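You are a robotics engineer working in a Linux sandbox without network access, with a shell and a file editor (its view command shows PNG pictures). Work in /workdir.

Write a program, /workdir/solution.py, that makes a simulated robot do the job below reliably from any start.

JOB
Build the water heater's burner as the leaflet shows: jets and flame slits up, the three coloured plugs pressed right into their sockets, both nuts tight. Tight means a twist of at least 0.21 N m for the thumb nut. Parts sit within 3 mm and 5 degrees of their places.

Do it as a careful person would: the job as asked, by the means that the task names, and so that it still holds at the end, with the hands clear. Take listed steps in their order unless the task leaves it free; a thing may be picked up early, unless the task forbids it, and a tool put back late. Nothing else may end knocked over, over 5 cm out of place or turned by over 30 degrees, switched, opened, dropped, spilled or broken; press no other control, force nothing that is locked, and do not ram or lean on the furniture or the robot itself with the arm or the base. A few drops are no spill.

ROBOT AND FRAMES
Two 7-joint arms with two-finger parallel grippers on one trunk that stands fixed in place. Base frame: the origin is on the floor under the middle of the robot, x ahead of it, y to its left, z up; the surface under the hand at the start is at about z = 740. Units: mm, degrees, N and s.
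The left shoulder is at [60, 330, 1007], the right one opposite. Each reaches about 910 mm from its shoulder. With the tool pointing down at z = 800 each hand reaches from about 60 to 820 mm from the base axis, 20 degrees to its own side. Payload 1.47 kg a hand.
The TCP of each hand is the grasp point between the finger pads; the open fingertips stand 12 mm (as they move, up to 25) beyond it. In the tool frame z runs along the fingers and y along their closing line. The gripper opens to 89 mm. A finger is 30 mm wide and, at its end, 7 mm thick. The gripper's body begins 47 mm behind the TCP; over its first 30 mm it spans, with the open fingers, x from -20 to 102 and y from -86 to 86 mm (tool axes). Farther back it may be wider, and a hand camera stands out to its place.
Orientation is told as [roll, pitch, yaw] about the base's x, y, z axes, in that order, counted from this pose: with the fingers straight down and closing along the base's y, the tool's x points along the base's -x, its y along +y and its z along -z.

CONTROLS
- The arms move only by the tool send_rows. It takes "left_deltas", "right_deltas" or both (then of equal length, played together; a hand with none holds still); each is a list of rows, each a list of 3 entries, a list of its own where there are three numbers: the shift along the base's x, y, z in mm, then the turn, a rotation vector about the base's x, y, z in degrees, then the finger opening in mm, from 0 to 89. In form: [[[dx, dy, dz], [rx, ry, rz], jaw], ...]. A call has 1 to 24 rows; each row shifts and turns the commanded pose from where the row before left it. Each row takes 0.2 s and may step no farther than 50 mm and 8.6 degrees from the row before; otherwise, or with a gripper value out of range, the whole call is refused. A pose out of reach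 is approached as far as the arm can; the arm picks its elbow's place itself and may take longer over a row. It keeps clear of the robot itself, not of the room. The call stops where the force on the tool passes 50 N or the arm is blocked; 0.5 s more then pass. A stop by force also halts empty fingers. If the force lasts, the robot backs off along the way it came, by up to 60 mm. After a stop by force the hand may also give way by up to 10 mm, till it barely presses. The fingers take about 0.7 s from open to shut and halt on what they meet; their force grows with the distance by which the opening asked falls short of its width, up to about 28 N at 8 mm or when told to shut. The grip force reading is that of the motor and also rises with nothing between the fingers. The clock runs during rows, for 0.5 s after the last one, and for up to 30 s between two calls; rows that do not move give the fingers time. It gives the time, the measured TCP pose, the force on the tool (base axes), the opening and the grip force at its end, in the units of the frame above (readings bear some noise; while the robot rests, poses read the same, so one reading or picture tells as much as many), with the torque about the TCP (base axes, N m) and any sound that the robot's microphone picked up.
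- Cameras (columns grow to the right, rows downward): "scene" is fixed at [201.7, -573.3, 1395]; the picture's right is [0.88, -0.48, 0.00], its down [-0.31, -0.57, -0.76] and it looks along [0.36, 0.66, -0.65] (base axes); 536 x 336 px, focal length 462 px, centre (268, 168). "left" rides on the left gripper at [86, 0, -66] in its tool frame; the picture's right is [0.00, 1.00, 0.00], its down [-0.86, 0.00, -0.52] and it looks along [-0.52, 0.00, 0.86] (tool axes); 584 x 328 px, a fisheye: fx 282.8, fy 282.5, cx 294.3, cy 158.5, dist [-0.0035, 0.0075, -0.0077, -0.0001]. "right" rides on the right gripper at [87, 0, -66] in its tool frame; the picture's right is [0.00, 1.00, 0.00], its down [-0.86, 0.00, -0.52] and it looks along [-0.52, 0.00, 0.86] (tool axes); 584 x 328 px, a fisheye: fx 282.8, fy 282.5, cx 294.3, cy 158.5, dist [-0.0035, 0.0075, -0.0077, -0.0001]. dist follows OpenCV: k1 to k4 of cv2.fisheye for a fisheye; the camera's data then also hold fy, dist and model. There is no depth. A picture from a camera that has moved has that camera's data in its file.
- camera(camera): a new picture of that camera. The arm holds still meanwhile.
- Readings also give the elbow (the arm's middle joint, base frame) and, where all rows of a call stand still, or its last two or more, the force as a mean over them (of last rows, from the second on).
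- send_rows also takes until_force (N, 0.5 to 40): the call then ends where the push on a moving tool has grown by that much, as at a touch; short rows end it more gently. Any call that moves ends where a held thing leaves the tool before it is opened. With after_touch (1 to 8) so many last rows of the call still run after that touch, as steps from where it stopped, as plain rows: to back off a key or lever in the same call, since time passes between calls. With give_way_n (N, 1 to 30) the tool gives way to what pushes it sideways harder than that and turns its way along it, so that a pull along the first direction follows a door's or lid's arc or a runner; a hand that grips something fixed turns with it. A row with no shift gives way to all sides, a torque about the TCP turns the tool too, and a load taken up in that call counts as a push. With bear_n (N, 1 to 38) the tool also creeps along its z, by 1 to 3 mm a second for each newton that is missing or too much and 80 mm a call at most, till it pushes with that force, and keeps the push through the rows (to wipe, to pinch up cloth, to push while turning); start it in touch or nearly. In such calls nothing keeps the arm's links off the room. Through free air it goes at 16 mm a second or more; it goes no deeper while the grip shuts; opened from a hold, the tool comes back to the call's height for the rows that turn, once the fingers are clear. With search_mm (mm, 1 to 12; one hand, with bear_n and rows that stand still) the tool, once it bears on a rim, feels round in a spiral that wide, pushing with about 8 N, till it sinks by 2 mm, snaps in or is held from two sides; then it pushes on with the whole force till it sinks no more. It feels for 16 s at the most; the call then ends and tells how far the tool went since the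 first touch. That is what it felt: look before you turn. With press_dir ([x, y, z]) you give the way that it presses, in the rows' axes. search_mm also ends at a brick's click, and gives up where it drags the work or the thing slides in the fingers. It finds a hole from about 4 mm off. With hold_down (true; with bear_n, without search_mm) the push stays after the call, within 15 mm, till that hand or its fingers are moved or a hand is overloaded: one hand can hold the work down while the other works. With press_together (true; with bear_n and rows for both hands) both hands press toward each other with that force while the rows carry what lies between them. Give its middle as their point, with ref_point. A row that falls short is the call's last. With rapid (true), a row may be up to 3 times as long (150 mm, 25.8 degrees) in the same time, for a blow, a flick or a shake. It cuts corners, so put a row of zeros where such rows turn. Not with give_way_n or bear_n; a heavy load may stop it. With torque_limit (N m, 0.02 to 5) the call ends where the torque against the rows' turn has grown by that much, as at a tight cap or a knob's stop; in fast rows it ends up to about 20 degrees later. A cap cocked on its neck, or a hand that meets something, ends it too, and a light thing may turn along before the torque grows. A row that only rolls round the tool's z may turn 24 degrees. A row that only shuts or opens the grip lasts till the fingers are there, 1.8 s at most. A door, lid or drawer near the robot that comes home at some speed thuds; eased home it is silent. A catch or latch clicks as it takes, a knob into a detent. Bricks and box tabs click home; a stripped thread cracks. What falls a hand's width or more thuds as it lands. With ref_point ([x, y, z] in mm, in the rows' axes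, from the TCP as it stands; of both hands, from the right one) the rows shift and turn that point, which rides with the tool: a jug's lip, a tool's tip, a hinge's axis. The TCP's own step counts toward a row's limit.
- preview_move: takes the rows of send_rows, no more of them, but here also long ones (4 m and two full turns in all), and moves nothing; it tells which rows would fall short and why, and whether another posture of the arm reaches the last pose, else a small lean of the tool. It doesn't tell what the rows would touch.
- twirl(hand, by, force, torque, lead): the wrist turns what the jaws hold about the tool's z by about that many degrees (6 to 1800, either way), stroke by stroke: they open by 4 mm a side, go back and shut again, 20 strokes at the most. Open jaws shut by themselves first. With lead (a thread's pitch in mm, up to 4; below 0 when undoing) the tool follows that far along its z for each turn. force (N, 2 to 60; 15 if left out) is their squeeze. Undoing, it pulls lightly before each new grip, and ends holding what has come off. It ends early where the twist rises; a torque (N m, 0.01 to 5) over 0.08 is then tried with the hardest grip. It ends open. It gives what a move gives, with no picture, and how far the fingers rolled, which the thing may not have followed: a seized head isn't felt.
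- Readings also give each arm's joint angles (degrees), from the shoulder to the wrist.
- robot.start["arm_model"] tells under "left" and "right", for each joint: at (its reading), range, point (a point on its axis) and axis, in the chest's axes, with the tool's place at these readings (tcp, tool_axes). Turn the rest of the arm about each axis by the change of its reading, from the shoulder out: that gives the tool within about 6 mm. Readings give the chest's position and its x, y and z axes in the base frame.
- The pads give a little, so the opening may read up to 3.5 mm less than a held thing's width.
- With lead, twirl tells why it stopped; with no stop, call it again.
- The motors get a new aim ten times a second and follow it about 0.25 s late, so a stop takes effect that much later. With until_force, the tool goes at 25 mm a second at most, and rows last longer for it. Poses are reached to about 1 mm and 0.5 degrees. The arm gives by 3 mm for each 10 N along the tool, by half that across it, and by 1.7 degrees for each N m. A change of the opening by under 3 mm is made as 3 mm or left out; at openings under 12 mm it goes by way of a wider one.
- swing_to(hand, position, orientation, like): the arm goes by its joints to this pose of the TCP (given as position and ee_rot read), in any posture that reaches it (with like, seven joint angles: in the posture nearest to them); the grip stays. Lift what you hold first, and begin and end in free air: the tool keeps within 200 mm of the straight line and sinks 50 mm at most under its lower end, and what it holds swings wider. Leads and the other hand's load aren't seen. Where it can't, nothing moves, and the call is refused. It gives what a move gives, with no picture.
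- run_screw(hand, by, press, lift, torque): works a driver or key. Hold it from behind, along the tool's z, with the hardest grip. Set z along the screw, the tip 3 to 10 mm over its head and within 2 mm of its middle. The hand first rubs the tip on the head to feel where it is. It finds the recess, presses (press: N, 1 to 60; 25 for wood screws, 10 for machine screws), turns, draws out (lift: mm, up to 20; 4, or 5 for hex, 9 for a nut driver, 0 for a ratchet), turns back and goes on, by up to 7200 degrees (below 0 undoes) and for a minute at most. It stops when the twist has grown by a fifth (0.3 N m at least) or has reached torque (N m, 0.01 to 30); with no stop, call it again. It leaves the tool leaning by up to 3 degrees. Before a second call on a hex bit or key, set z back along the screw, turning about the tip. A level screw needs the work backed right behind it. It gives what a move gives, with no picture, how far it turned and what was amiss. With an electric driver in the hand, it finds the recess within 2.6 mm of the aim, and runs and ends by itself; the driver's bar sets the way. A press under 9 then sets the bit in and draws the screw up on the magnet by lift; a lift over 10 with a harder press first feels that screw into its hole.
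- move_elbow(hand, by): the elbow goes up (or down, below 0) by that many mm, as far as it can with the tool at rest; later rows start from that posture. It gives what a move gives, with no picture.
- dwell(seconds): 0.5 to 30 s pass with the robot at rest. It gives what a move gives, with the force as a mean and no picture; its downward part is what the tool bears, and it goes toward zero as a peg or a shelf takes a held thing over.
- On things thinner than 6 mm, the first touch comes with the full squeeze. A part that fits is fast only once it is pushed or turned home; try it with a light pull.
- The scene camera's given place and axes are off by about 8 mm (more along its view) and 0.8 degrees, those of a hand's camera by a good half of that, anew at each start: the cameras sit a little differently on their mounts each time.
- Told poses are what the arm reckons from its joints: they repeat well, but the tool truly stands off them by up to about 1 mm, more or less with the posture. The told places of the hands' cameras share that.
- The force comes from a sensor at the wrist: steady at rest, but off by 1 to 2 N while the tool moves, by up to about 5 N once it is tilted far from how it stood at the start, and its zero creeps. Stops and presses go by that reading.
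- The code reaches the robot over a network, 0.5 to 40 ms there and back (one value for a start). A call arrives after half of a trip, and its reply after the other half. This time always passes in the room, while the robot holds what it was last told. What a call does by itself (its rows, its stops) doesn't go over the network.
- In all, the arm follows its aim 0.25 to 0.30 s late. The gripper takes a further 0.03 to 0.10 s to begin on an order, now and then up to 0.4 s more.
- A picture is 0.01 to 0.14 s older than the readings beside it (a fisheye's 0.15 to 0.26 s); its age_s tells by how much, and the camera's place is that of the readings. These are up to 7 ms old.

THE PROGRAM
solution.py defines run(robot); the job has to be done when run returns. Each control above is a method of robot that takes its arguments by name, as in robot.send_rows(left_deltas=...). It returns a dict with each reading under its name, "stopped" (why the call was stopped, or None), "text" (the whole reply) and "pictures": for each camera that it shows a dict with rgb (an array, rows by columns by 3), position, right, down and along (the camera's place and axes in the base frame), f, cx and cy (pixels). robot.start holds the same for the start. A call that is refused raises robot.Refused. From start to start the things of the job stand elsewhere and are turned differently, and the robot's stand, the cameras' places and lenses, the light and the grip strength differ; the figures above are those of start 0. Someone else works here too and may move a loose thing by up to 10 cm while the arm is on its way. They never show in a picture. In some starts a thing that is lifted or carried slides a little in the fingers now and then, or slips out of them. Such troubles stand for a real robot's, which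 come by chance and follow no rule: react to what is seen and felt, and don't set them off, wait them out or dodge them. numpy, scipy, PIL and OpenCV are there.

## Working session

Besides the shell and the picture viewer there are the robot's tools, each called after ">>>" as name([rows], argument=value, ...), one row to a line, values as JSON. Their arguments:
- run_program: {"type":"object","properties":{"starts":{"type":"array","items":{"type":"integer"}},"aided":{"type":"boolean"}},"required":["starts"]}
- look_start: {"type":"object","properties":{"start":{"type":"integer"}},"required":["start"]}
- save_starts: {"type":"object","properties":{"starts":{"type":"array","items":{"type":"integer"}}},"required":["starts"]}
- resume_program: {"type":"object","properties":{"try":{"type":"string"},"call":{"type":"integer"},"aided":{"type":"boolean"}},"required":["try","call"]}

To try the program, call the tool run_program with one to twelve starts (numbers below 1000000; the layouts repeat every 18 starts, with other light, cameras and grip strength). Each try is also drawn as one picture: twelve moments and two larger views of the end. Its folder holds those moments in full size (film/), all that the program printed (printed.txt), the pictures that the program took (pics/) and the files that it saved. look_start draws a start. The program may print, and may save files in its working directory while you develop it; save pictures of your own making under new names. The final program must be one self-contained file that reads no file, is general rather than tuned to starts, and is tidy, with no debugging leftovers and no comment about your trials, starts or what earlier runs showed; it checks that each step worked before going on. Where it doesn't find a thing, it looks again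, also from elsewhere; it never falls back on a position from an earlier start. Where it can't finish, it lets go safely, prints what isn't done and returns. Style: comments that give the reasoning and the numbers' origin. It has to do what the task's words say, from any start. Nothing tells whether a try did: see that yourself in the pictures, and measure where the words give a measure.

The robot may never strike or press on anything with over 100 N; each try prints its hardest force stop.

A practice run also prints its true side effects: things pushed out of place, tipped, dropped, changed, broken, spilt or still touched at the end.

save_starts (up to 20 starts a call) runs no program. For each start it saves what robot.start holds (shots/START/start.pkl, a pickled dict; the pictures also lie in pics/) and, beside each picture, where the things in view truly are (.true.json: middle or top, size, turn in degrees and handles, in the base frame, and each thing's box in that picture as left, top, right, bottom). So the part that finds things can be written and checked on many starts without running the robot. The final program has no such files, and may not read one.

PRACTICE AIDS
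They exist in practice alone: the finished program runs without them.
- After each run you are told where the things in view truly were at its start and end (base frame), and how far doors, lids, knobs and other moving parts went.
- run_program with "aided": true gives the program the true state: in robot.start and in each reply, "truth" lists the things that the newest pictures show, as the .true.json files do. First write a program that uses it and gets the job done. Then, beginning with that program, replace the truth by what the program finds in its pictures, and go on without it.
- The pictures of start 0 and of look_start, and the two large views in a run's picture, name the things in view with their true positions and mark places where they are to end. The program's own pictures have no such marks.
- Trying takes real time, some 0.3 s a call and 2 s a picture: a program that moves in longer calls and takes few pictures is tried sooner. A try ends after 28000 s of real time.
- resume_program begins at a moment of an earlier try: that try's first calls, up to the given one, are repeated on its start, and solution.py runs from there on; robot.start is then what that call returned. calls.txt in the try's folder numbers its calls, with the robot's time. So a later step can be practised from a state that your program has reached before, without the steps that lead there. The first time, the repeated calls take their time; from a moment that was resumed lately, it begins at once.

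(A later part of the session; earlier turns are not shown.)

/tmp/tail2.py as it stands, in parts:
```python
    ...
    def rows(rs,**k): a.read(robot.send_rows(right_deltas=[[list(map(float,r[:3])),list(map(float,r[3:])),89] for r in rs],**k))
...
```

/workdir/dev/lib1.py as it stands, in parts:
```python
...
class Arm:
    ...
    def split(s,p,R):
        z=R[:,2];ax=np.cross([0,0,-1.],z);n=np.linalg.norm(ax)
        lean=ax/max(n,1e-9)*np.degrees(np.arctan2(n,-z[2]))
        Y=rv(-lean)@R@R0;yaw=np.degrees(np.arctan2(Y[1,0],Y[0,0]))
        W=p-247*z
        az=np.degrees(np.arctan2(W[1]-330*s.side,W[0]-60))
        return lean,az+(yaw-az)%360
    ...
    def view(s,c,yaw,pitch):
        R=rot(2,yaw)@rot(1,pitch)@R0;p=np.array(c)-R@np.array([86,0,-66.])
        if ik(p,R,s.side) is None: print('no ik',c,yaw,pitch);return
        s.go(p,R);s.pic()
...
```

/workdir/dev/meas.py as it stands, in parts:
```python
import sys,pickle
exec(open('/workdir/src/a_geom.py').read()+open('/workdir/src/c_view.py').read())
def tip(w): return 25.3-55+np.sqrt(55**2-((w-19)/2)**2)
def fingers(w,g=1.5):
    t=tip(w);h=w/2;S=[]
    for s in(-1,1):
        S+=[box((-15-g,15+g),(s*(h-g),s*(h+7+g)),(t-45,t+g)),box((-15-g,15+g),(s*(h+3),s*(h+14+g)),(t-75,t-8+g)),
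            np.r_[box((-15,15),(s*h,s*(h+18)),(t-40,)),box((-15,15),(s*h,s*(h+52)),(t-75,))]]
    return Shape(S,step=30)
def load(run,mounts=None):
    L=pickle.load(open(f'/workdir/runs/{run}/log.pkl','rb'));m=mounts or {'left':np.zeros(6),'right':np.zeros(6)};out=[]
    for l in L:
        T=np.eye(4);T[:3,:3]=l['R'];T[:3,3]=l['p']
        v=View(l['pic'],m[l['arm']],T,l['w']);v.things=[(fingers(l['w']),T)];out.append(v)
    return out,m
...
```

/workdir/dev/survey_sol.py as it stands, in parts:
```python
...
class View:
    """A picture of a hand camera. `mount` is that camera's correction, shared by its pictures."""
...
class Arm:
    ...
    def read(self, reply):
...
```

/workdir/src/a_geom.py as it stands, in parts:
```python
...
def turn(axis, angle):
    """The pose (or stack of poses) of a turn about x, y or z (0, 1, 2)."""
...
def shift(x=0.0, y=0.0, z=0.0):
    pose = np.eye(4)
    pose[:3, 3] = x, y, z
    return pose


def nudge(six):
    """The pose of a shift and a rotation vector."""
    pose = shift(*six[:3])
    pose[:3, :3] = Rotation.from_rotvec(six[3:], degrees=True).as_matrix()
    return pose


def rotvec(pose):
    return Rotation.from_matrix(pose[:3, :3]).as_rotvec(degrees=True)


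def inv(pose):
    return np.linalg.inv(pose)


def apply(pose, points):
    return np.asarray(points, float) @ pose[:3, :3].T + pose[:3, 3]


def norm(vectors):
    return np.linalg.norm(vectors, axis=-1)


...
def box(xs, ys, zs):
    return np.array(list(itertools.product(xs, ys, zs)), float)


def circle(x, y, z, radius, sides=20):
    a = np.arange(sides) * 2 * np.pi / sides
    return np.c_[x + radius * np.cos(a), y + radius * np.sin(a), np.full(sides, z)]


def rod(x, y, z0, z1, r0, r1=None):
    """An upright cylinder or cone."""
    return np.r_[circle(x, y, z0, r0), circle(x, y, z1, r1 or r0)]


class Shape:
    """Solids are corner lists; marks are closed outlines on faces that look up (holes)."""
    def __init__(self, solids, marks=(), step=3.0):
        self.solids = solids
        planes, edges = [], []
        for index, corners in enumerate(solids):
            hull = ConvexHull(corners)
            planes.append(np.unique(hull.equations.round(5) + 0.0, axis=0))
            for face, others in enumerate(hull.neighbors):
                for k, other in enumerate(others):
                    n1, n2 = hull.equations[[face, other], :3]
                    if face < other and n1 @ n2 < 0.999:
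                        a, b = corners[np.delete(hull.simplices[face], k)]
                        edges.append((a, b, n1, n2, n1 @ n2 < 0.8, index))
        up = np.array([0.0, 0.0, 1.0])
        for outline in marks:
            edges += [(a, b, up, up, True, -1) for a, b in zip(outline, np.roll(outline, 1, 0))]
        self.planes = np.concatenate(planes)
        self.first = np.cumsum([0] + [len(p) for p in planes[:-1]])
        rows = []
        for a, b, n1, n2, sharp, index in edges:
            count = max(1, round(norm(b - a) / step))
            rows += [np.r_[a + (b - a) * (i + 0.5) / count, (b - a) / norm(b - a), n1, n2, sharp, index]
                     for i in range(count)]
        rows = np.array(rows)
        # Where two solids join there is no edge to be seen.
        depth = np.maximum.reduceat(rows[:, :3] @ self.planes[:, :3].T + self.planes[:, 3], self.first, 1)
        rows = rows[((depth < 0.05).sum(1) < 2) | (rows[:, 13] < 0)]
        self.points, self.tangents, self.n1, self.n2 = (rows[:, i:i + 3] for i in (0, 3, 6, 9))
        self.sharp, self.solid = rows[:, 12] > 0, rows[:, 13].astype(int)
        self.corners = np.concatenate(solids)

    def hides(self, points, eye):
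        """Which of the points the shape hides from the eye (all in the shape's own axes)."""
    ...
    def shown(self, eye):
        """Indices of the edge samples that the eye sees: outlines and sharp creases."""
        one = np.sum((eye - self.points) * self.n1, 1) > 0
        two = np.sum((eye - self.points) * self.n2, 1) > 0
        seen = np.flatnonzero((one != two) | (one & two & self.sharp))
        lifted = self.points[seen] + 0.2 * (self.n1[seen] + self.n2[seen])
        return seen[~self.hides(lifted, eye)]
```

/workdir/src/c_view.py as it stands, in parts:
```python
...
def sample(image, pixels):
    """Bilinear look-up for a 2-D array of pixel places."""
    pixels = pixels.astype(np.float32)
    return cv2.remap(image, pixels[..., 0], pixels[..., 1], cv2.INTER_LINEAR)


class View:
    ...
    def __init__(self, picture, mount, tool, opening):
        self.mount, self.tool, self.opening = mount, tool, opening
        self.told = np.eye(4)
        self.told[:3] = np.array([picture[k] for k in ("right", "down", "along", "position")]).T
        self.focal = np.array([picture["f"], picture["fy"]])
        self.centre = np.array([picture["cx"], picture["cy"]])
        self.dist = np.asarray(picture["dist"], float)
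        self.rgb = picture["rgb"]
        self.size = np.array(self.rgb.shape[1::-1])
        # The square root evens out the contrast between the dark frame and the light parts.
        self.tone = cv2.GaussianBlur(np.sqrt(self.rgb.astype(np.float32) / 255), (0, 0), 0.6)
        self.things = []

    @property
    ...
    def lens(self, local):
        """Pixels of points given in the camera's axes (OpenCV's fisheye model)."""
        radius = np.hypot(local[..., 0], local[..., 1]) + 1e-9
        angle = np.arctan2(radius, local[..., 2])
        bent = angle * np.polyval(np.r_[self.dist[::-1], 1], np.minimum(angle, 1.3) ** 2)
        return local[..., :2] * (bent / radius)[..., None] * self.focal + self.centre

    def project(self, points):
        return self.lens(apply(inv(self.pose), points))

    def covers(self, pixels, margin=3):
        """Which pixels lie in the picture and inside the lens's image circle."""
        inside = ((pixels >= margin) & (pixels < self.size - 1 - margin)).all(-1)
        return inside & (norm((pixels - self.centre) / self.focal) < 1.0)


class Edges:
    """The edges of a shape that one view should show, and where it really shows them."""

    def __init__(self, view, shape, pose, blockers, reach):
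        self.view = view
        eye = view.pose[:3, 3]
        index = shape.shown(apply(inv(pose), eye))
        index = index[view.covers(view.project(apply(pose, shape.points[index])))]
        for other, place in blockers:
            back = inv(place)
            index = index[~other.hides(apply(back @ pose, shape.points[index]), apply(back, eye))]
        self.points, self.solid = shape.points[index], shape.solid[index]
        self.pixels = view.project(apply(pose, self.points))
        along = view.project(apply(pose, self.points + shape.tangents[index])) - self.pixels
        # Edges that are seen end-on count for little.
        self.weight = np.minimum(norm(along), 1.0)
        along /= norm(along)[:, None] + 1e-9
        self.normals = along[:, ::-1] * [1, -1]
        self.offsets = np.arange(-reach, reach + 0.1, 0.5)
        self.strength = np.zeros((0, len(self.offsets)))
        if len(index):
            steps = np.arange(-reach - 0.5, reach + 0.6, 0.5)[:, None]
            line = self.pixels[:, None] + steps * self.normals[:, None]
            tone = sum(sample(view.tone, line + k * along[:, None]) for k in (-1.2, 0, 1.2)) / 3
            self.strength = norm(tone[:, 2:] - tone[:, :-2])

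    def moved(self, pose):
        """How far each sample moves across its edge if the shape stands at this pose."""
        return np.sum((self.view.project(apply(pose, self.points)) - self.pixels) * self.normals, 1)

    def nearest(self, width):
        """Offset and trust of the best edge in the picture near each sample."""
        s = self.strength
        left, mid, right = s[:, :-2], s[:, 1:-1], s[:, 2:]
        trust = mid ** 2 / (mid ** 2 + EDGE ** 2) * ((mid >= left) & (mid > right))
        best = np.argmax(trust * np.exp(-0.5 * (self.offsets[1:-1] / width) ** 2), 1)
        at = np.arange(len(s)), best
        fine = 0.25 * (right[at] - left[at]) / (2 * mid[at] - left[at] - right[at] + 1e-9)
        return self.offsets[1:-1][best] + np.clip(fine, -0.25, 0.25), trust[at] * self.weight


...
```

>>> run_program(starts=[10,11,12,13,14,15,16,17], aided=true)

```text
start 10: the program ran to its end; ended at 132 s after 101 calls; force stops 0; side effects: none; picture: runs/012_start10/film.png
truly, at the start (base frame, mm): burner frame middle [605.0, -50.0, 794.0], turned -90.0 degrees; jet manifold middle [744.0, -48.0, 753.0], turned -85.0 degrees; burner bar middle [540.0, 191.0, 775.0], turned -119.0 degrees; burner bar middle [523.0, 161.0, 775.0], turned -119.0 degrees; burner bar middle [507.0, 131.0, 775.0], turned -119.0 degrees; burner bar middle [573.0, -214.0, 775.0], turned -91.0 degrees; burner bar middle [573.0, -248.0, 775.0], turned -91.0 degrees; burner bar middle [572.0, -282.0, 775.0], turned -91.0 degrees; clamp strap middle [800.0, -26.0, 756.0], turned -91.0 degrees; thumb nut middle [755.0, 199.0, 747.0], turned 145.0 degrees; thumb nut middle [706.0, 126.0, 747.0], turned -127.0 degrees; pilot nozzle middle [485.0, -67.0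, 747.0], turned 21.0 degrees; spark plug middle [662.0, -324.0, 747.0], turned -90.0 degrees; flame probe middle [610.0, -345.0, 747.0], turned 89.0 degrees; filter housing middle [553.0, -400.0, 793.0], turned 90.0 degrees; slotted block middle [573.0, -248.0, 751.0], turned -91.0 degrees
truly, at the end (base frame, mm): burner frame middle [605.0, -50.0, 794.0], turned -90.0 degrees; jet manifold middle [744.0, -48.0, 753.0], turned -85.0 degrees; burner bar middle [540.0, 191.0, 775.0], turned -119.0 degrees; burner bar middle [523.0, 161.0, 775.0], turned -119.0 degrees; burner bar middle [507.0, 131.0, 775.0], turned -119.0 degrees; burner bar middle [573.0, -214.0, 775.0], turned -91.0 degrees; burner bar middle [573.0, -248.0, 775.0], turned -91.0 degrees; burner bar middle [572.0, -282.0, 775.0], turned -91.0 degrees; clamp strap middle [800.0, -26.0, 756.0], turned -91.0 degrees; thumb nut middle [755.0, 199.0, 747.0], turned 145.0 degrees; thumb nut middle [706.0, 126.0, 747.0], turned -127.0 degrees; pilot nozzle middle [485.0, -67.0, 747.0], turned 21.0 degrees; spark plug middle [662.0, -324.0, 747.0], turned -90.0 degrees; cruet stand middle [448.0, 475.0, 756.0], turned -90.0 degrees; cruet handle middle [593.0, 475.0, 826.0], turned 90.0 degrees; pepper pot middle [388.0, 315.0, 769.0], turned 90.0 degrees

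start 11: the program ran to its end; ended at 129 s after 100 calls; force stops 0; side effects: none; picture: runs/012_start11/film.png
truly, at the start (base frame, mm): burner frame middle [456.0, -40.0, 794.0], turned -28.0 degrees; jet manifold middle [641.0, 19.0, 753.0], turned -88.0 degrees; burner bar middle [538.0, 186.0, 775.0], turned -90.0 degrees; burner bar middle [538.0, 152.0, 775.0], turned -90.0 degrees; burner bar middle [537.0, 118.0, 775.0], turned -90.0 degrees; burner bar middle [517.0, -217.0, 775.0], turned -63.0 degrees; burner bar middle [532.0, -247.0, 775.0], turned -63.0 degrees; burner bar middle [547.0, -277.0, 775.0], turned -63.0 degrees; clamp strap middle [741.0, -50.0, 756.0], turned -90.0 degrees; thumb nut middle [498.0, 243.0, 747.0], turned 126.0 degrees; thumb nut middle [566.0, 257.0, 747.0], turned 50.0 degrees; pilot nozzle middle [691.0, -130.0, 747.0], turned -43.0 degrees; spark plug middle [655.0, -175.0, 747.0], turned 137.0 degrees; flame probe middle [741.0, -254.0, 747.0], turned -67.0 degrees; vinegar bottle middle [448.0, 310.0, 793.0], turned -90.0 degrees; resin cartridge middle [503.0, -479.0, 787.0], turned 90.0 degrees
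truly, at the end (base frame, mm): burner frame middle [456.0, -40.0, 794.0], turned -28.0 degrees; jet manifold middle [641.0, 19.0, 753.0], turned -88.0 degrees; burner bar middle [538.0, 186.0, 775.0], turned -90.0 degrees; burner bar middle [538.0, 152.0, 775.0], turned -90.0 degrees; burner bar middle [537.0, 118.0, 775.0], turned -90.0 degrees; burner bar middle [517.0, -217.0, 775.0], turned -63.0 degrees; burner bar middle [532.0, -247.0, 775.0], turned -63.0 degrees; burner bar middle [547.0, -277.0, 775.0], turned -63.0 degrees; clamp strap middle [741.0, -50.0, 756.0], turned -90.0 degrees; thumb nut middle [498.0, 243.0, 747.0], turned 126.0 degrees; thumb nut middle [566.0, 257.0, 747.0], turned 50.0 degrees; pilot nozzle middle [691.0, -130.0, 747.0], turned -43.0 degrees; spark plug middle [655.0, -175.0, 747.0], turned 137.0 degrees; flame probe middle [741.0, -254.0, 747.0], turned -67.0 degrees; cruet handle middle [543.0, 475.0, 826.0], turned 90.0 degrees; cruet stand middle [398.0, 475.0, 756.0], turned -90.0 degrees

start 12: the program ran to its end; ended at 141 s after 101 calls; force stops 0; side effects: none; picture: runs/012_start12/film.png
truly, at the start (base frame, mm): burner frame middle [555.0, 50.0, 794.0], turned -90.0 degrees; jet manifold middle [682.0, 54.0, 753.0], turned -89.0 degrees; burner bar middle [539.0, 297.0, 775.0], turned -101.0 degrees; burner bar middle [532.0, 263.0, 775.0], turned -101.0 degrees; burner bar middle [526.0, 230.0, 775.0], turned -101.0 degrees; burner bar middle [527.0, -116.0, 775.0], turned -96.0 degrees; burner bar middle [523.0, -150.0, 775.0], turned -96.0 degrees; burner bar middle [520.0, -184.0, 775.0], turned -96.0 degrees; clamp strap middle [739.0, 72.0, 756.0], turned -88.0 degrees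; thumb nut middle [710.0, 290.0, 747.0], turned -73.0 degrees; thumb nut middle [637.0, 264.0, 747.0], turned 80.0 degrees; pilot nozzle middle [384.0, -27.0, 747.0], turned -46.0 degrees; spark plug middle [757.0, -92.0, 748.0], turned 159.0 degrees; flame probe middle [714.0, -210.0, 747.0], turned 31.0 degrees; slotted block middle [523.0, -150.0, 751.0], turned -96.0 degrees; filter housing middle [503.0, -300.0, 793.0], turned 90.0 degrees
truly, at the end (base frame, mm): burner frame middle [555.0, 50.0, 794.0], turned -90.0 degrees; jet manifold middle [682.0, 54.0, 753.0], turned -89.0 degrees; burner bar middle [539.0, 297.0, 775.0], turned -101.0 degrees; burner bar middle [532.0, 263.0, 775.0], turned -101.0 degrees; burner bar middle [526.0, 230.0, 775.0], turned -101.0 degrees; burner bar middle [527.0, -116.0, 775.0], turned -96.0 degrees; burner bar middle [523.0, -150.0, 775.0], turned -96.0 degrees; burner bar middle [520.0, -184.0, 775.0], turned -96.0 degrees; clamp strap middle [739.0, 72.0, 756.0], turned -88.0 degrees; thumb nut middle [710.0, 290.0, 747.0], turned -73.0 degrees; thumb nut middle [637.0, 264.0, 747.0], turned 80.0 degrees; pilot nozzle middle [384.0, -27.0, 747.0], turned -46.0 degrees; spark plug middle [757.0, -92.0, 748.0], turned 159.0 degrees; flame probe middle [714.0, -210.0, 747.0], turned 31.0 degrees; pepper pot middle [338.0, 415.0, 769.0], turned 90.0 degrees; cruet handle middle [543.0, 575.0, 826.0], turned 90.0 degrees

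start 13: the program ran to its end; ended at 137 s after 101 calls; force stops 0; side effects: none; picture: runs/012_start13/film.png
truly, at the start (base frame, mm): burner frame middle [571.0, -44.0, 794.0], turned -86.0 degrees; jet manifold middle [680.0, -50.0, 753.0], turned -90.0 degrees; burner bar middle [436.0, 208.0, 775.0], turned -102.0 degrees; burner bar middle [429.0, 174.0, 775.0], turned -102.0 degrees; burner bar middle [422.0, 141.0, 775.0], turned -102.0 degrees; burner bar middle [416.0, -143.0, 775.0], turned -88.0 degrees; burner bar middle [417.0, -177.0, 775.0], turned -88.0 degrees; burner bar middle [418.0, -211.0, 775.0], turned -88.0 degrees; clamp strap middle [743.0, -5.0, 756.0], turned -85.0 degrees; thumb nut middle [700.0, 178.0, 747.0], turned 115.0 degrees; thumb nut middle [561.0, 138.0, 747.0], turned 67.0 degrees; pilot nozzle middle [684.0, -254.0, 747.0], turned -90.0 degrees; spark plug middle [764.0, -320.0, 747.0], turned 56.0 degrees; flame probe middle [741.0, -213.0, 747.0], turned 34.0 degrees; slotted block middle [417.0, -177.0, 751.0], turned -88.0 degrees; filter housing middle [503.0, -400.0, 793.0], turned 90.0 degrees
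truly, at the end (base frame, mm): burner frame middle [571.0, -44.0, 794.0], turned -86.0 degrees; jet manifold middle [680.0, -50.0, 753.0], turned -90.0 degrees; burner bar middle [436.0, 208.0, 775.0], turned -102.0 degrees; burner bar middle [429.0, 174.0, 775.0], turned -102.0 degrees; burner bar middle [422.0, 141.0, 775.0], turned -102.0 degrees; burner bar middle [416.0, -143.0, 775.0], turned -88.0 degrees; burner bar middle [417.0, -177.0, 775.0], turned -88.0 degrees; burner bar middle [418.0, -211.0, 775.0], turned -88.0 degrees; clamp strap middle [743.0, -5.0, 756.0], turned -85.0 degrees; thumb nut middle [700.0, 178.0, 747.0], turned 115.0 degrees; thumb nut middle [561.0, 138.0, 747.0], turned 67.0 degrees; pilot nozzle middle [684.0, -254.0, 747.0], turned -90.0 degrees; spark plug middle [764.0, -320.0, 747.0], turned 56.0 degrees; flame probe middle [741.0, -213.0, 747.0], turned 34.0 degrees; cruet handle middle [543.0, 475.0, 826.0], turned 90.0 degrees; cruet stand middle [398.0, 475.0, 756.0], turned -90.0 degrees

start 14: the program ran to its end; ended at 140 s after 101 calls; force stops 0; side effects: none; picture: runs/012_start14/film.png
truly, at the start (base frame, mm): burner frame middle [555.0, -50.0, 794.0], turned -90.0 degrees; jet manifold middle [673.0, -49.0, 753.0], turned -94.0 degrees; burner bar middle [415.0, 189.0, 775.0], turned -105.0 degrees; burner bar middle [406.0, 156.0, 775.0], turned -105.0 degrees; burner bar middle [398.0, 123.0, 775.0], turned -105.0 degrees; burner bar middle [532.0, -262.0, 775.0], turned -74.0 degrees; burner bar middle [541.0, -295.0, 775.0], turned -74.0 degrees; burner bar middle [551.0, -327.0, 775.0], turned -74.0 degrees; clamp strap middle [741.0, 2.0, 756.0], turned -89.0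 degrees; thumb nut middle [512.0, 204.0, 747.0], turned 85.0 degrees; thumb nut middle [602.0, 116.0, 747.0], turned 104.0 degrees; pilot nozzle middle [370.0, -54.0, 747.0], turned -122.0 degrees; spark plug middle [705.0, -239.0, 747.0], turned 62.0 degrees; flame probe middle [390.0, -276.0, 747.0], turned 125.0 degrees; vinegar bottle middle [448.0, 310.0, 793.0], turned -90.0 degrees; slotted block middle [406.0, 156.0, 751.0], turned -105.0 degrees
truly, at the end (base frame, mm): burner frame middle [555.0, -50.0, 794.0], turned -90.0 degrees; jet manifold middle [673.0, -49.0, 753.0], turned -94.0 degrees; burner bar middle [415.0, 189.0, 775.0], turned -105.0 degrees; burner bar middle [406.0, 156.0, 775.0], turned -105.0 degrees; burner bar middle [398.0, 123.0, 775.0], turned -105.0 degrees; burner bar middle [532.0, -262.0, 775.0], turned -74.0 degrees; burner bar middle [541.0, -295.0, 775.0], turned -74.0 degrees; burner bar middle [551.0, -327.0, 775.0], turned -74.0 degrees; clamp strap middle [741.0, 2.0, 756.0], turned -89.0 degrees; thumb nut middle [512.0, 204.0, 747.0], turned 85.0 degrees; thumb nut middle [602.0, 116.0, 747.0], turned 104.0 degrees; pilot nozzle middle [370.0, -54.0, 747.0], turned -122.0 degrees; spark plug middle [705.0, -239.0, 747.0], turned 62.0 degrees; flame probe middle [390.0, -276.0, 747.0], turned 125.0 degrees; cruet handle middle [543.0, 475.0, 826.0], turned 90.0 degrees; cruet stand middle [398.0, 475.0, 756.0], turned -90.0 degrees

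start 15: the program ran to its end; ended at 144 s after 101 calls; force stops 0; side effects: none; picture: runs/012_start15/film.png
truly, at the start (base frame, mm): burner frame middle [555.0, 50.0, 794.0], turned -90.0 degrees; jet manifold middle [371.0, 39.0, 753.0], turned -104.0 degrees; burner bar middle [557.0, 293.0, 775.0], turned -81.0 degrees; burner bar middle [562.0, 259.0, 775.0], turned -81.0 degrees; burner bar middle [567.0, 226.0, 775.0], turned -81.0 degrees; burner bar middle [539.0, -121.0, 775.0], turned -87.0 degrees; burner bar middle [541.0, -155.0, 775.0], turned -87.0 degrees; burner bar middle [542.0, -188.0, 775.0], turned -87.0 degrees; clamp strap middle [740.0, 37.0, 756.0], turned -90.0 degrees; thumb nut middle [733.0, 214.0, 747.0], turned 128.0 degrees; thumb nut middle [674.0, 212.0, 747.0], turned -42.0 degrees; pilot nozzle middle [680.0, 94.0, 747.0], turned 25.0 degrees; spark plug middle [683.0, -102.0, 747.0], turned -46.0 degrees; flame probe middle [384.0, -219.0, 747.0], turned 41.0 degrees; filter housing middle [593.0, -300.0, 793.0], turned 90.0 degrees; filter housing middle [503.0, -300.0, 793.0], turned 90.0 degrees
truly, at the end (base frame, mm): burner frame middle [555.0, 50.0, 794.0], turned -90.0 degrees; jet manifold middle [371.0, 39.0, 753.0], turned -104.0 degrees; burner bar middle [557.0, 293.0, 775.0], turned -81.0 degrees; burner bar middle [562.0, 259.0, 775.0], turned -81.0 degrees; burner bar middle [567.0, 226.0, 775.0], turned -81.0 degrees; burner bar middle [539.0, -121.0, 775.0], turned -87.0 degrees; burner bar middle [541.0, -155.0, 775.0], turned -87.0 degrees; burner bar middle [542.0, -188.0, 775.0], turned -87.0 degrees; clamp strap middle [740.0, 37.0, 756.0], turned -90.0 degrees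; thumb nut middle [733.0, 214.0, 747.0], turned 128.0 degrees; thumb nut middle [674.0, 212.0, 747.0], turned -42.0 degrees; pilot nozzle middle [680.0, 94.0, 747.0], turned 25.0 degrees; spark plug middle [683.0, -102.0, 747.0], turned -46.0 degrees; flame probe middle [384.0, -219.0, 747.0], turned 41.0 degrees; pepper pot middle [338.0, 415.0, 769.0], turned 90.0 degrees; cruet handle middle [543.0, 575.0, 826.0], turned 90.0 degrees

start 16: the program ran to its end; ended at 136 s after 101 calls; force stops 0; side effects: none; picture: runs/012_start16/film.png
truly, at the start (base frame, mm): burner frame middle [555.0, -50.0, 794.0], turned -90.0 degrees; jet manifold middle [680.0, -45.0, 753.0], turned -99.0 degrees; burner bar middle [521.0, 179.0, 775.0], turned -95.0 degrees; burner bar middle [518.0, 145.0, 775.0], turned -95.0 degrees; burner bar middle [515.0, 111.0, 775.0], turned -95.0 degrees; burner bar middle [533.0, -224.0, 775.0], turned -90.0 degrees; burner bar middle [533.0, -258.0, 775.0], turned -90.0 degrees; burner bar middle [533.0, -292.0, 775.0], turned -90.0 degrees; clamp strap middle [758.0, -29.0, 756.0], turned -92.0 degrees; thumb nut middle [749.0, 129.0, 747.0], turned 80.0 degrees; thumb nut middle [696.0, 98.0, 747.0], turned 111.0 degrees; pilot nozzle middle [400.0, -276.0, 747.0], turned 84.0 degrees; spark plug middle [628.0, -324.0, 747.0], turned 122.0 degrees; flame probe middle [721.0, -214.0, 747.0], turned 102.0 degrees; filter housing middle [503.0, -400.0, 793.0], turned 90.0 degrees; slotted block middle [533.0, -258.0, 751.0], turned -90.0 degrees
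truly, at the end (base frame, mm): burner frame middle [555.0, -50.0, 794.0], turned -90.0 degrees; jet manifold middle [680.0, -45.0, 753.0], turned -99.0 degrees; burner bar middle [521.0, 179.0, 775.0], turned -95.0 degrees; burner bar middle [518.0, 145.0, 775.0], turned -95.0 degrees; burner bar middle [515.0, 111.0, 775.0], turned -95.0 degrees; burner bar middle [533.0, -224.0, 775.0], turned -90.0 degrees; burner bar middle [533.0, -258.0, 775.0], turned -90.0 degrees; burner bar middle [533.0, -292.0, 775.0], turned -90.0 degrees; clamp strap middle [758.0, -29.0, 756.0], turned -92.0 degrees; thumb nut middle [749.0, 129.0, 747.0], turned 80.0 degrees; thumb nut middle [696.0, 98.0, 747.0], turned 111.0 degrees; pilot nozzle middle [400.0, -276.0, 747.0], turned 84.0 degrees; spark plug middle [628.0, -324.0, 747.0], turned 122.0 degrees; flame probe middle [721.0, -214.0, 747.0], turned 102.0 degrees; cruet handle middle [543.0, 475.0, 826.0], turned 90.0 degrees; cruet stand middle [398.0, 475.0, 756.0], turned -90.0 degrees

start 17: the program ran to its end; ended at 132 s after 101 calls; force stops 0; side effects: none; picture: runs/012_start17/film.png
truly, at the start (base frame, mm): burner frame middle [506.0, -114.0, 794.0], turned -94.0 degrees; jet manifold middle [674.0, -83.0, 753.0], turned -94.0 degrees; burner bar middle [464.0, 122.0, 775.0], turned -68.0 degrees; burner bar middle [477.0, 90.0, 775.0], turned -68.0 degrees; burner bar middle [490.0, 59.0, 775.0], turned -68.0 degrees; burner bar middle [533.0, -274.0, 775.0], turned -90.0 degrees; burner bar middle [533.0, -308.0, 775.0], turned -90.0 degrees; burner bar middle [533.0, -342.0, 775.0], turned -90.0 degrees; clamp strap middle [729.0, -88.0, 756.0], turned -89.0 degrees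; thumb nut middle [618.0, 138.0, 747.0], turned 123.0 degrees; thumb nut middle [646.0, 72.0, 747.0], turned 109.0 degrees; pilot nozzle middle [401.0, -332.0, 747.0], turned 154.0 degrees; spark plug middle [734.0, -292.0, 747.0], turned 154.0 degrees; flame probe middle [725.0, -383.0, 747.0], turned -110.0 degrees; slotted block middle [477.0, 90.0, 751.0], turned -68.0 degrees; vinegar bottle middle [448.0, 260.0, 793.0], turned -90.0 degrees
truly, at the end (base frame, mm): burner frame middle [506.0, -114.0, 794.0], turned -94.0 degrees; jet manifold middle [674.0, -83.0, 753.0], turned -94.0 degrees; burner bar middle [464.0, 122.0, 775.0], turned -68.0 degrees; burner bar middle [477.0, 90.0, 775.0], turned -68.0 degrees; burner bar middle [490.0, 59.0, 775.0], turned -68.0 degrees; burner bar middle [533.0, -274.0, 775.0], turned -90.0 degrees; burner bar middle [533.0, -308.0, 775.0], turned -90.0 degrees; burner bar middle [533.0, -342.0, 775.0], turned -90.0 degrees; clamp strap middle [729.0, -88.0, 756.0], turned -89.0 degrees; thumb nut middle [618.0, 138.0, 747.0], turned 123.0 degrees; thumb nut middle [646.0, 72.0, 747.0], turned 109.0 degrees; pilot nozzle middle [401.0, -332.0, 747.0], turned 154.0 degrees; spark plug middle [734.0, -292.0, 747.0], turned 154.0 degrees; flame probe middle [725.0, -383.0, 747.0], turned -110.0 degrees; cruet handle middle [543.0, 425.0, 826.0], turned 90.0 degrees; filter housing middle [503.0, -450.0, 793.0], turned 90.0 degrees
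```

```bash
cd /workdir && export OPENBLAS_NUM_THREADS=1 && cat > dev/sv.py <<'E'
import pickle,glob,json,sys,time
def src(*names):
    return ''.join(open(f).read() for f in sorted(glob.glob('/workdir/src/*.py')) if not names or f.split('/')[-1][0] in names)
def survey(s):
    f=[g for g in sorted(glob.glob(f'/workdir/runs/0*_start{s}/log.pkl')) if g.split('/')[-2][:3] in('008','011','012')][0]
    L=pickle.load(open(f,'rb'));m={'left':np.zeros(6),'right':np.zeros(6)};V=[];T={}
    for l in L:
        v=View(l['pic'],m[l['arm']],l['tool'],l['w']);v.arm=l['arm'];V.append(v)
        tr=l['truth'];tr=tr['things'] if isinstance(tr,dict) else tr
        for t in tr: T[(t['name'],tuple(t['centre']))]=t
    for c in ('scene','left','right'):
        for t in json.load(open(f'/workdir/shots/{s}/pics/000_{c}.true.json'))['things']: T[(t['name'],tuple(t['centre']))]=t
    return V,m,list(T.values())
def show(ims,cols,path='/tmp/b.png',gamma=.75):
    ims=[np.ascontiguousarray((255*(np.clip(i,0,255)/255.)**gamma).astype(np.uint8)) for i in ims]
    ims=[cv2.cvtColor(i,cv2.COLOR_GRAY2RGB) if i.ndim==2 else i for i in ims]
    while len(ims)%cols: ims.append(ims[0]*0)
    cv2.imwrite(path,np.vstack([np.hstack(ims[i:i+cols]) for i in range(0,len(ims),cols)])[:,:,::-1])
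E
cat > /tmp/t.py <<'E'
exec(open('dev/sv.py').read());exec(src('a','c'))
V,m,T=survey(10)
show([V[i].rgb for i in (1,3,4,7,8,10,12,13,14,15,16,17)],3)
for s in range(18):
    V,m,T=survey(s)
    print(s,[(t['name'].split()[0],t['centre'][:2],t['yaw']) for t in T if 'leaflet' in t['name']], [np.median(v.rgb[100:200,150:430].reshape(-1,3),0).astype(int).tolist() for v in (V[2],V[8],V[11],V[17])])
E
python3 /tmp/t.py
```

```text
0 [('cruet', [751.0, 525.0], -90.0), ('burner', [941.0, 10.0], -87.0)] [[87, 109, 126], [64, 83, 95], [95, 116, 127], [90, 107, 114]]
1 [('cruet', [802.0, 475.0], -90.0), ('burner', [990.0, -55.0], -93.0)] [[85, 104, 114], [57, 68, 74], [109, 121, 124], [93, 100, 97]]
2 [('cruet', [752.0, 475.0], -90.0), ('burner', [940.0, -54.0], -89.0)] [[89, 114, 128], [56, 76, 87], [82, 96, 104], [79, 92, 97]]
3 [('cruet', [751.0, 575.0], -90.0), ('burner', [936.0, 92.0], -90.0)] [[119, 143, 154], [78, 92, 97], [106, 135, 148], [92, 116, 121]]
4 [('cruet', [752.0, 375.0], -90.0), ('burner', [946.0, -111.0], -89.0)] [[80, 108, 125], [65, 86, 94], [81, 108, 127], [82, 105, 117]]
5 [('cruet', [702.0, 425.0], -90.0), ('burner', [885.0, -80.0], -93.0)] [[71, 86, 93], [67, 88, 97], [68, 80, 83], [86, 105, 105]]
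6 [('cruet', [701.0, 575.0], -90.0), ('burner', [882.0, 85.0], -90.0)] [[92, 116, 130], [47, 61, 70], [119, 148, 160], [76, 93, 99]]
7 [('cruet', [701.0, 575.0], -90.0), ('burner', [895.0, 29.0], -88.0)] [[90, 116, 128], [76, 95, 99], [115, 163, 193], [81, 117, 138]]
8 [('cruet', [702.0, 475.0], -90.0), ('burner', [875.0, -144.0], -89.0)] [[119, 154, 170], [109, 144, 156], [105, 125, 140], [120, 145, 147]]
9 [('cruet', [752.0, 425.0], -90.0), ('burner', [939.0, -174.0], -88.0)] [[108, 136, 143], [58, 73, 70], [136, 167, 175], [85, 101, 98]]
10 [('cruet', [752.0, 475.0], -90.0), ('burner', [944.0, -33.0], -89.0)] [[97, 125, 139], [60, 71, 74], [121, 156, 171], [91, 117, 124]]
11 [('cruet', [702.0, 475.0], -90.0), ('burner', [893.0, -27.0], -88.0)] [[104, 128, 139], [79, 101, 111], [108, 136, 154], [95, 118, 127]]
12 [('cruet', [702.0, 575.0], -90.0), ('burner', [880.0, 47.0], -90.0)] [[111, 139, 156], [72, 87, 94], [124, 158, 174], [98, 122, 135]]
13 [('cruet', [702.0, 475.0], -90.0), ('burner', [893.0, -29.0], -92.0)] [[89, 121, 134], [57, 76, 79], [96, 132, 146], [85, 113, 120]]
14 [('cruet', [702.0, 475.0], -90.0), ('burner', [896.0, -5.0], -89.0)] [[89, 116, 127], [67, 87, 91], [109, 141, 150], [95, 120, 124]]
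15 [('cruet', [701.0, 575.0], -90.0), ('burner', [889.0, 86.0], -93.0)] [[85, 107, 116], [48, 63, 69], [107, 136, 147], [73, 93, 103]]
16 [('cruet', [702.0, 475.0], -90.0), ('burner', [895.0, 13.0], -90.0)] [[103, 133, 147], [63, 83, 88], [106, 139, 154], [77, 101, 110]]
17 [('cruet', [702.0, 425.0], -90.0), ('burner', [890.0, -72.0], -91.0)] [[92, 121, 136], [79, 104, 107], [98, 123, 137], [102, 128, 135]]
```

View /tmp/b.png

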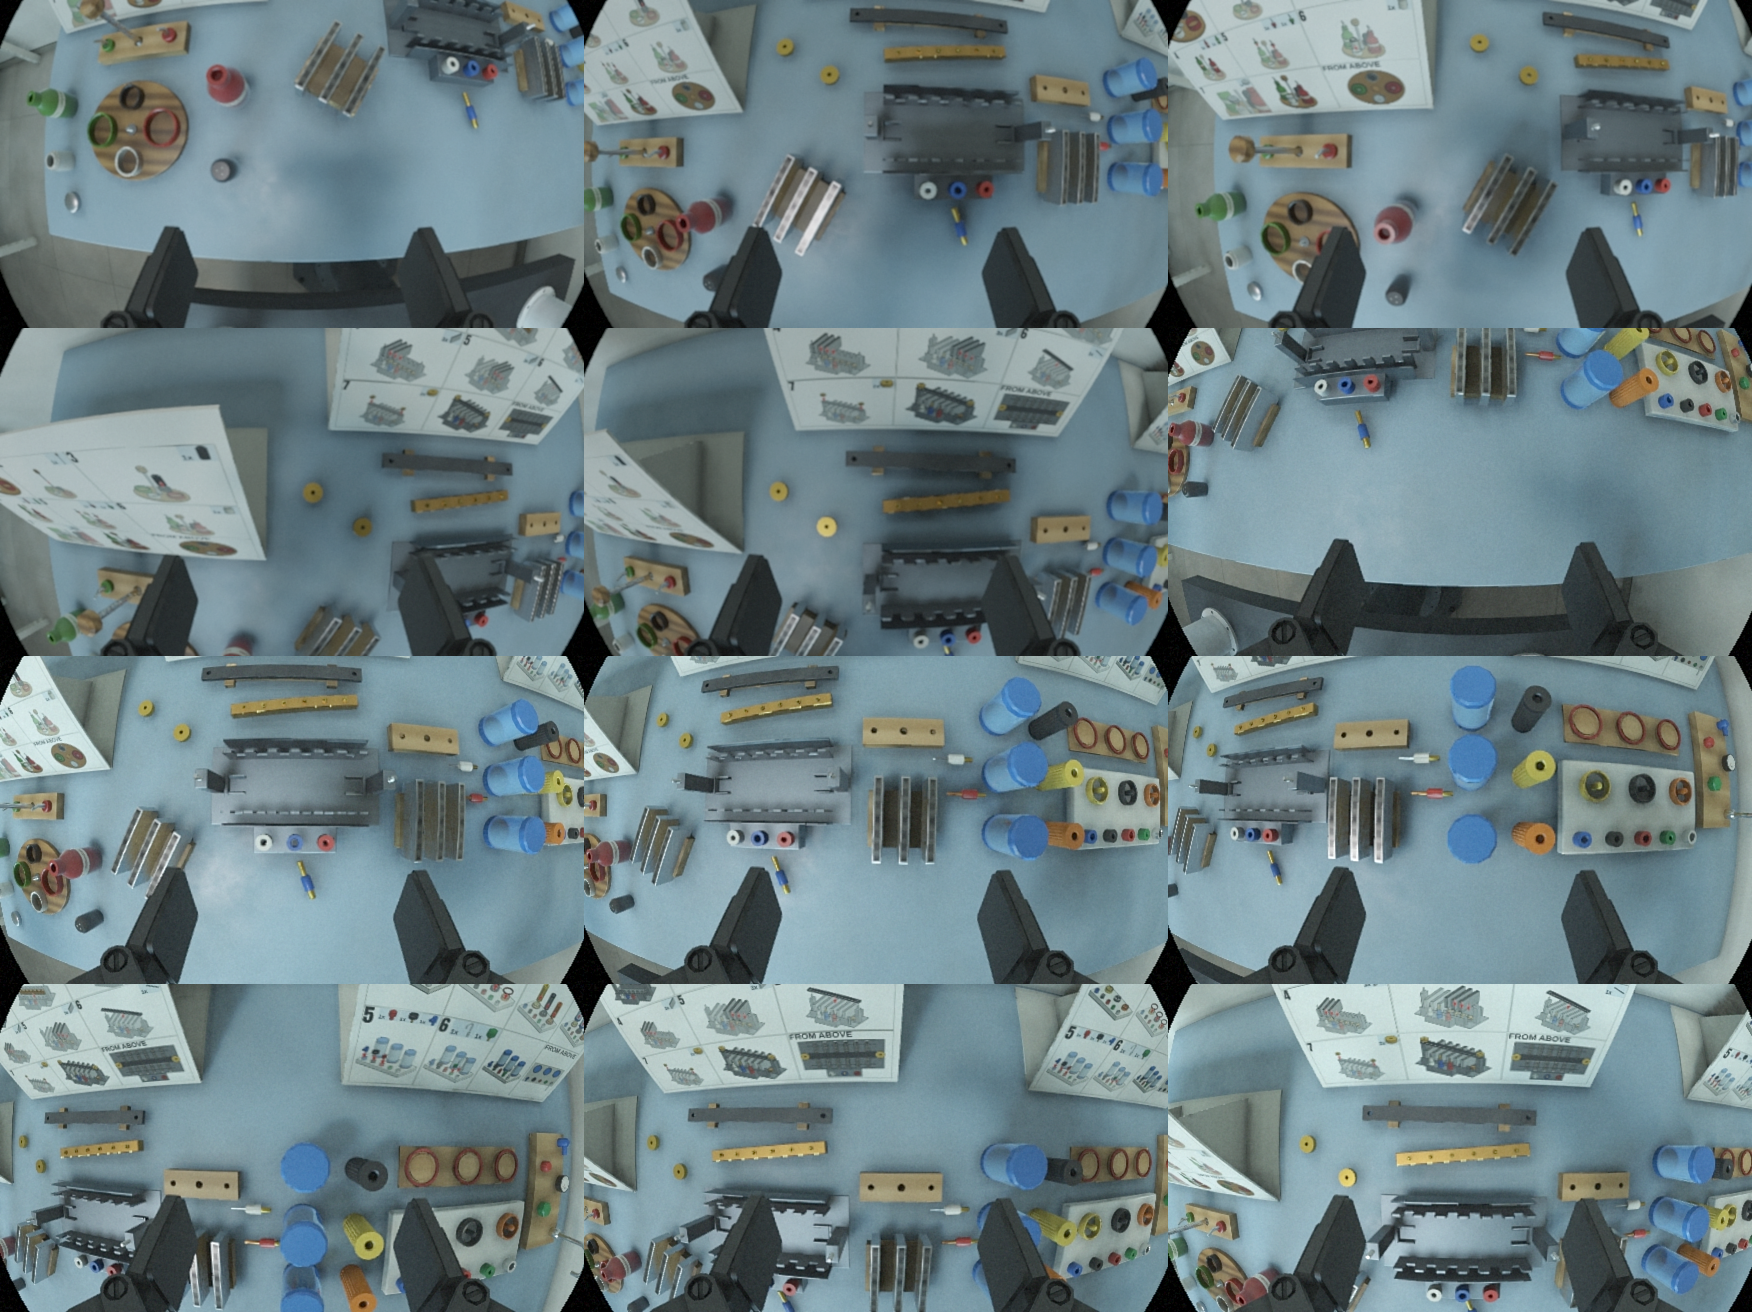

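```bash
cd /workdir && export OPENBLAS_NUM_THREADS=1 && cat > src/b_parts.py <<'E'


# ---------------------------------------------------------------------------------------------
# The parts, as measured in close pictures. Each has its origin in the middle of its underside.
# ---------------------------------------------------------------------------------------------

SLOTS = (-75, -45, -15, 15, 45, 75)  # along the frame's x, from the white socket's side
SOCKETS = {"white": (-40, 3.76), "blue": (0, 4.96), "red": (40, 3.4)}  # x and the hole's radius
SOCKET_Y, SOCKET_TOP = -79.0, 51.7
STUD_X, STUD_TOP, POST_TOP = 112.6, 106.5, 86.5


def frame_shape():
    solids = [box((-125, 125), (-58.6, 58.6), (0, 3.3)), box((-55.6, 55.6), (-94, -62), (0, 34.6))]
    cuts = [-97.7] + [x + side * 6.4 for x in SLOTS for side in (-1, 1)] + [97.7]
    for s in (-1, 1):
        solids += [np.r_[box((-97.7, 97.7), (s * 55.4, s * 58.7), (3.3, 44.3)),
                         box((-97.7, 97.7), (s * 57.3, s * 58.7), (48,))],
                   box((-97.7, 97.7), (s * 38.4, s * 41.7), (3.3, 31.8)),
                   box((s * 105.4, s * 121), (-11.5, 11.5), (3.3, POST_TOP)),
                   rod(s * STUD_X, 0, POST_TOP, STUD_TOP, 3),
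                   box((s * 95.7, s * 97.5), (-9.45, 9.45), (3.3, 15.6))]
        solids += [box((s * 72.2, s * 97.5), (t * 9.45, t * 12), (3.3, 15.6)) for t in (-1, 1)]
        for a, b in zip(cuts[::2], cuts[1::2]):  # the combs' teeth, chamfered toward the slots
            tip = a + 2.8 * (a > -97), b - 2.8 * (b < 97)
            solids.append(np.r_[box((a, b), (s * 38.4, s * 41.7), (31.8, 46.8)), box(tip, (s * 38.4, s * 41.7), (52,))])
    solids += [rod(x, SOCKET_Y, 34.6, SOCKET_TOP, 10.66) for x, _ in SOCKETS.values()]
    return Shape(solids, [circle(x, SOCKET_Y, SOCKET_TOP, hole, 12) for x, hole in SOCKETS.values()], 4.0)


def plug_shape(pin, tip, point):
    """A plug's origin is where its body meets its pin; z runs toward the long tip."""
    return Shape([rod(0, 0, -15, 0, pin), rod(0, 0, 0, 22, 7.3), rod(0, 0, 22, 45, tip, point)], step=2.0)


FRAME = frame_shape()
MANIFOLD = Shape([box((-95, 95), (-9, 9), (0, 20))] + [rod(x, 0, 20, 26, 3) for x in SLOTS])
BAR = Shape([box((-55, 55), (-6, 6), (0, 55))])
STRAP = Shape([box((-125, 125), (-11, 11), (0, 9))], [circle(s * STUD_X, 0, 9, 3.4, 12) for s in (-1, 1)])
NUT = Shape([rod(0, 0, 0, 14, 14)], [circle(0, 0, 14, 3, 12)])
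PLUGS = {"white": plug_shape(3.3, 1.0, 1.0), "blue": plug_shape(4.6, 4.5, 3.5), "red": plug_shape(2.9, 2.8, 2.0)}


def fingertip(opening):
    """How far the fingers end beyond the TCP: they swing on links 55 mm long."""
    return np.sqrt(55 ** 2 - ((opening - 19) / 2) ** 2) - 29.7


def finger_solids(opening, grow=0.0):
    tip, half = fingertip(opening), opening / 2
    solids = []
    for s in (-1, 1):
        solids += [box((-15 - grow, 15 + grow), (s * (half - grow), s * (half + 7 + grow)), (tip - 45, tip + grow)),
                   box((-15 - grow, 15 + grow), (s * (half + 3), s * (half + 14 + grow)), (tip - 75, tip - 17 + grow)),
                   np.r_[box((-15, 15), (s * half, s * (half + 18)), (tip - 40,)),
                         box((-15, 15), (s * half, s * (half + 52)), (tip - 75,))]]
    return solids
E
python3 - <<'E'
import re
s=open('/workdir/src/c_view.py').read()
s=s[:s.index('class Edges:')]
s=s.replace('''        self.things = []
''','''        self.free = self.clear_of_fingers()
''')
s=s.replace('''    def covers(self, pixels, margin=3):
        """Which pixels lie in the picture and inside the lens's image circle."""
        inside = ((pixels >= margin) & (pixels < self.size - 1 - margin)).all(-1)
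        return inside & (norm((pixels - self.centre) / self.focal) < 1.0)
''','''    def outline(self, solid, pose):
        """The pixel outline of a convex solid; its sides bend in the fisheye, so they are subdivided."""
        between = np.linspace(solid[:, None], solid[None], 5).reshape(-1, 3)
        return cv2.convexHull(self.project(apply(pose, between)).round().astype(np.int32))

    def clear_of_fingers(self):
        """Mask of the pixels that show the room: inside the lens's image circle and beside the fingers."""
        pixels = np.stack(np.meshgrid(*map(np.arange, self.size)), -1)
        mask = (norm((pixels - self.centre) / self.focal) < 1.0).astype(np.uint8)
        for solid in finger_solids(self.opening, 1.5 if self.mount.any() else 8.0):
            cv2.fillConvexPoly(mask, self.outline(solid, self.tool), 0)
        return cv2.erode(mask, np.ones((5, 5), np.uint8), borderValue=0).astype(np.float32)

    def covers(self, pixels):
        return sample(self.free, np.atleast_3d(pixels.T).T if pixels.ndim == 2 else pixels) > 0.99
''')
s=s.replace('''    def covers(self, pixels):
        return sample(self.free, np.atleast_3d(pixels.T).T if pixels.ndim == 2 else pixels) > 0.99
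''','''    def covers(self, pixels):
        column, row = np.moveaxis(np.clip(pixels.round(), 0, self.size - 1).astype(int), -1, 0)
        return self.free[row, column]
''').replace("borderValue=0).astype(np.float32)","borderValue=0) > 0")
s+='''class Edges:
    """The edges of a shape that one view should show, and where it really shows them."""

    STEP = 0.025  # a change of tone per pixel that is about three times the cameras' grain

    def __init__(self, view, shape, pose, others, width):
        eye = view.pose[:3, 3]
        index = shape.shown(apply(inv(pose), eye))
        index = index[view.covers(view.project(apply(pose, shape.points[index])))]
        for other, place in others:
            index = index[~other.hides(apply(inv(place) @ pose, shape.points[index]), apply(inv(place), eye))]
        self.index, points = index, shape.points[index]
        seen = inv(view.pose) @ pose
        local = apply(seen, points)
        self.pixels = view.lens(local)
        rates = np.stack([view.lens(local + 0.1 * axis) - self.pixels for axis in np.eye(3)], -1) / 0.1
        along = np.einsum("nij,nj->ni", rates, shape.tangents[index] @ seen[:3, :3].T)
        # An edge seen from afar or end-on has fewer pixels of its own than it has samples.
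        self.weight = np.minimum(norm(along) * shape.lengths[index] / 3, 1.0)
        along /= norm(along)[:, None] + 1e-9
        across = along[:, ::-1] * [1, -1]
        # How each sample moves across its edge as the shape or the camera shifts and turns.
        slope = np.einsum("ni,nij->nj", across, rates)
        own = slope @ seen[:3, :3]
        self.by_pose = np.c_[own, np.radians(np.cross(points, own))]
        self.by_mount = -np.c_[slope, np.radians(np.cross(local, slope))]
        self.offset = self.trust = np.zeros(0)
        if len(index):
            self.measure(view, along, across, width)

    def measure(self, view, along, across, width):
        """Offset and trust of the picture's best edge within about `width` pixels of each sample."""
        reach = np.ceil(2.5 * width) + 1
        steps = np.arange(-reach, reach + 0.1, 0.5)
        line = self.pixels[:, None] + steps[:, None] * across[:, None]
        tone = sum(sample(view.tone, line + k * along[:, None]) for k in (-1.2, 0, 1.2)) / 3
        change = norm(tone[:, 2:] - tone[:, :-2])
        left, mid, right, steps = change[:, :-2], change[:, 1:-1], change[:, 2:], steps[2:-2]
        trust = mid ** 2 / (mid ** 2 + self.STEP ** 2) * ((mid >= left) & (mid > right))
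        best = np.argmax(trust * np.exp(-0.5 * (steps / width) ** 2), 1)
        at = np.arange(len(best)), best
        fine = 0.25 * (right[at] - left[at]) / (2 * mid[at] - left[at] - right[at] + 1e-9)
        self.offset, self.trust = steps[best] + np.clip(fine, -0.25, 0.25), trust[at]


FLAT = np.array([8, 8, 0, 0, 0, 4.0])  # how far off a guess of a thing on the table may be
MOUNT = np.array([4, 4, 4, 0.5, 0.5, 0.5])  # how far a hand camera sits off its told place, from the task


def fit(shape, pose, views, spread=FLAT, others=(), widths=(3, 2, 1.3, 0.9, 0.9), mount=None):
    """Moves a shape till its edges lie on those of the pictures; returns its pose and the match (0 to 1).

    `spread` is the doubt in the first guess, along and about the shape's own axes. With `mount`,
    that camera's correction is fitted too, in place."""
    spread = np.r_[spread, MOUNT * (mount is not None)]
    total = np.r_[np.zeros(6), np.zeros(6) if mount is None else mount] / (spread + 1e-9)
    for width in widths:
        edges = [Edges(view, shape, pose, others, width) for view in views]
        slopes = np.concatenate([np.c_[e.by_pose, e.by_mount] for e in edges]) * spread
        offset, trust, weight = (np.concatenate([getattr(e, key) for e in edges]) for key in ("offset", "trust", "weight"))
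        step = np.zeros(12)
        for _ in range(6):
            pull = weight * trust / (1 + ((offset - slopes @ step) / (0.5 * width)) ** 2) / width ** 2
            step = np.linalg.solve(slopes.T @ (slopes * pull[:, None]) + np.eye(12), slopes.T @ (pull * offset) - total)
        total += step
        pose = pose @ nudge(step[:6] * spread[:6])
        if mount is not None:
            mount += step[6:] * MOUNT
    hits = weight * trust * np.exp(-0.5 * ((offset - slopes @ step) / 0.7) ** 2)
    return pose, hits.sum() / (weight.sum() + 5)
'''
open('/workdir/src/c_view.py','w').write(s)
s=open('/workdir/src/a_geom.py').read()
s=s.replace("n1, n2, sharp, index]\n                     for i","n1, n2, sharp, index,\n                           norm(b - a) / count] for i").replace(" for i in range(count)]"," for i in range(count)]")
s=s.replace("self.sharp, self.solid = rows[:, 12] > 0, rows[:, 13].astype(int)","self.sharp, self.solid, self.lengths = rows[:, 12] > 0, rows[:, 13].astype(int), rows[:, 14]")
open('/workdir/src/a_geom.py','w').write(s)
E
cat >> dev/sv.py <<'E'
def truth_pose(t):
    x,y,z=t['centre'];n=t['name'];P=shift(x,y,740)@turn(2,t['yaw'])
    if n=='burner frame': return P@shift(0,19)
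    if n=='burner bar': return P@turn(2,90)@shift(z=8)
    if n=='clamp strap': return P@shift(z=12)
    if n in NAMES: return P@shift(-15,0,7.3)@turn(1,90)
    return P
NAMES={'spark plug':'white','pilot nozzle':'blue','flame probe':'red'}
def shape_of(t):
    n=t['name']
    return PLUGS[NAMES[n]] if n in NAMES else {'burner frame':FRAME,'burner bar':BAR,'clamp strap':STRAP,'thumb nut':NUT,'jet manifold':MANIFOLD}.get(n)
def draw(v,items,sc=3,crop=None,others=()):
    im=cv2.resize((255*(v.rgb/255.)**.8).astype(np.uint8),None,fx=sc,fy=sc,interpolation=cv2.INTER_CUBIC)
    for sh,T in items:
        e=Edges(v,sh,T,others,2)
        for p in e.pixels: cv2.circle(im,tuple(int(round(c)) for c in ((p+.5)*sc-.5)*16),10,(255,255,0),-1,cv2.LINE_AA,4)
    if crop is not None: im=im[crop[1]*sc:crop[3]*sc,crop[0]*sc:crop[2]*sc]
    return im
np.set_printoptions(precision=2,suppress=True,linewidth=200)
E
cat > /tmp/t.py <<'E'
exec(open('dev/sv.py').read());exec(src('a','b','c'))
out={}
for s in range(18):
    V,m,T=survey(s);P0=truth_pose([t for t in T if t['name']=='burner frame'][0])
    for a in m:
        t=time.time()
        hi=[v for v in V[:18] if v.arm==a];lo=[v for v in V[18:] if v.arm==a]
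        hi=sorted(hi,key=lambda v:norm(v.pose[:2,3]-P0[:2,3]))[:4]
        P,q=fit(FRAME,P0,hi,widths=(5,4,3,2,1.5))
        P,q=fit(FRAME,P,hi+lo,mount=m[a],widths=(8,6,5,4,3,2,1.5,1,1))
        out[s,a]=(m[a].copy(),P)
        print(s,a,m[a],(inv(P0)@P)[:2,3],rotvec(inv(P0)@P)[2].round(2),round(q,2),round(time.time()-t,1))
pickle.dump(out,open('/tmp/cal.pkl','wb'))
M=np.array([o[0] for o in out.values()]);print(M.mean(0),M.std(0))
E
python3 /tmp/t.py
```

```text
Traceback (most recent call last):
  File "/tmp/t.py", line 1, in <module>
    exec(open('dev/sv.py').read());exec(src('a','b','c'))
    ~~~~^^^^^^^^^^^^^^^^^^^^^^^^^^
  File "<string>", line 37, in <module>
NameError: name 'np' is not defined
```

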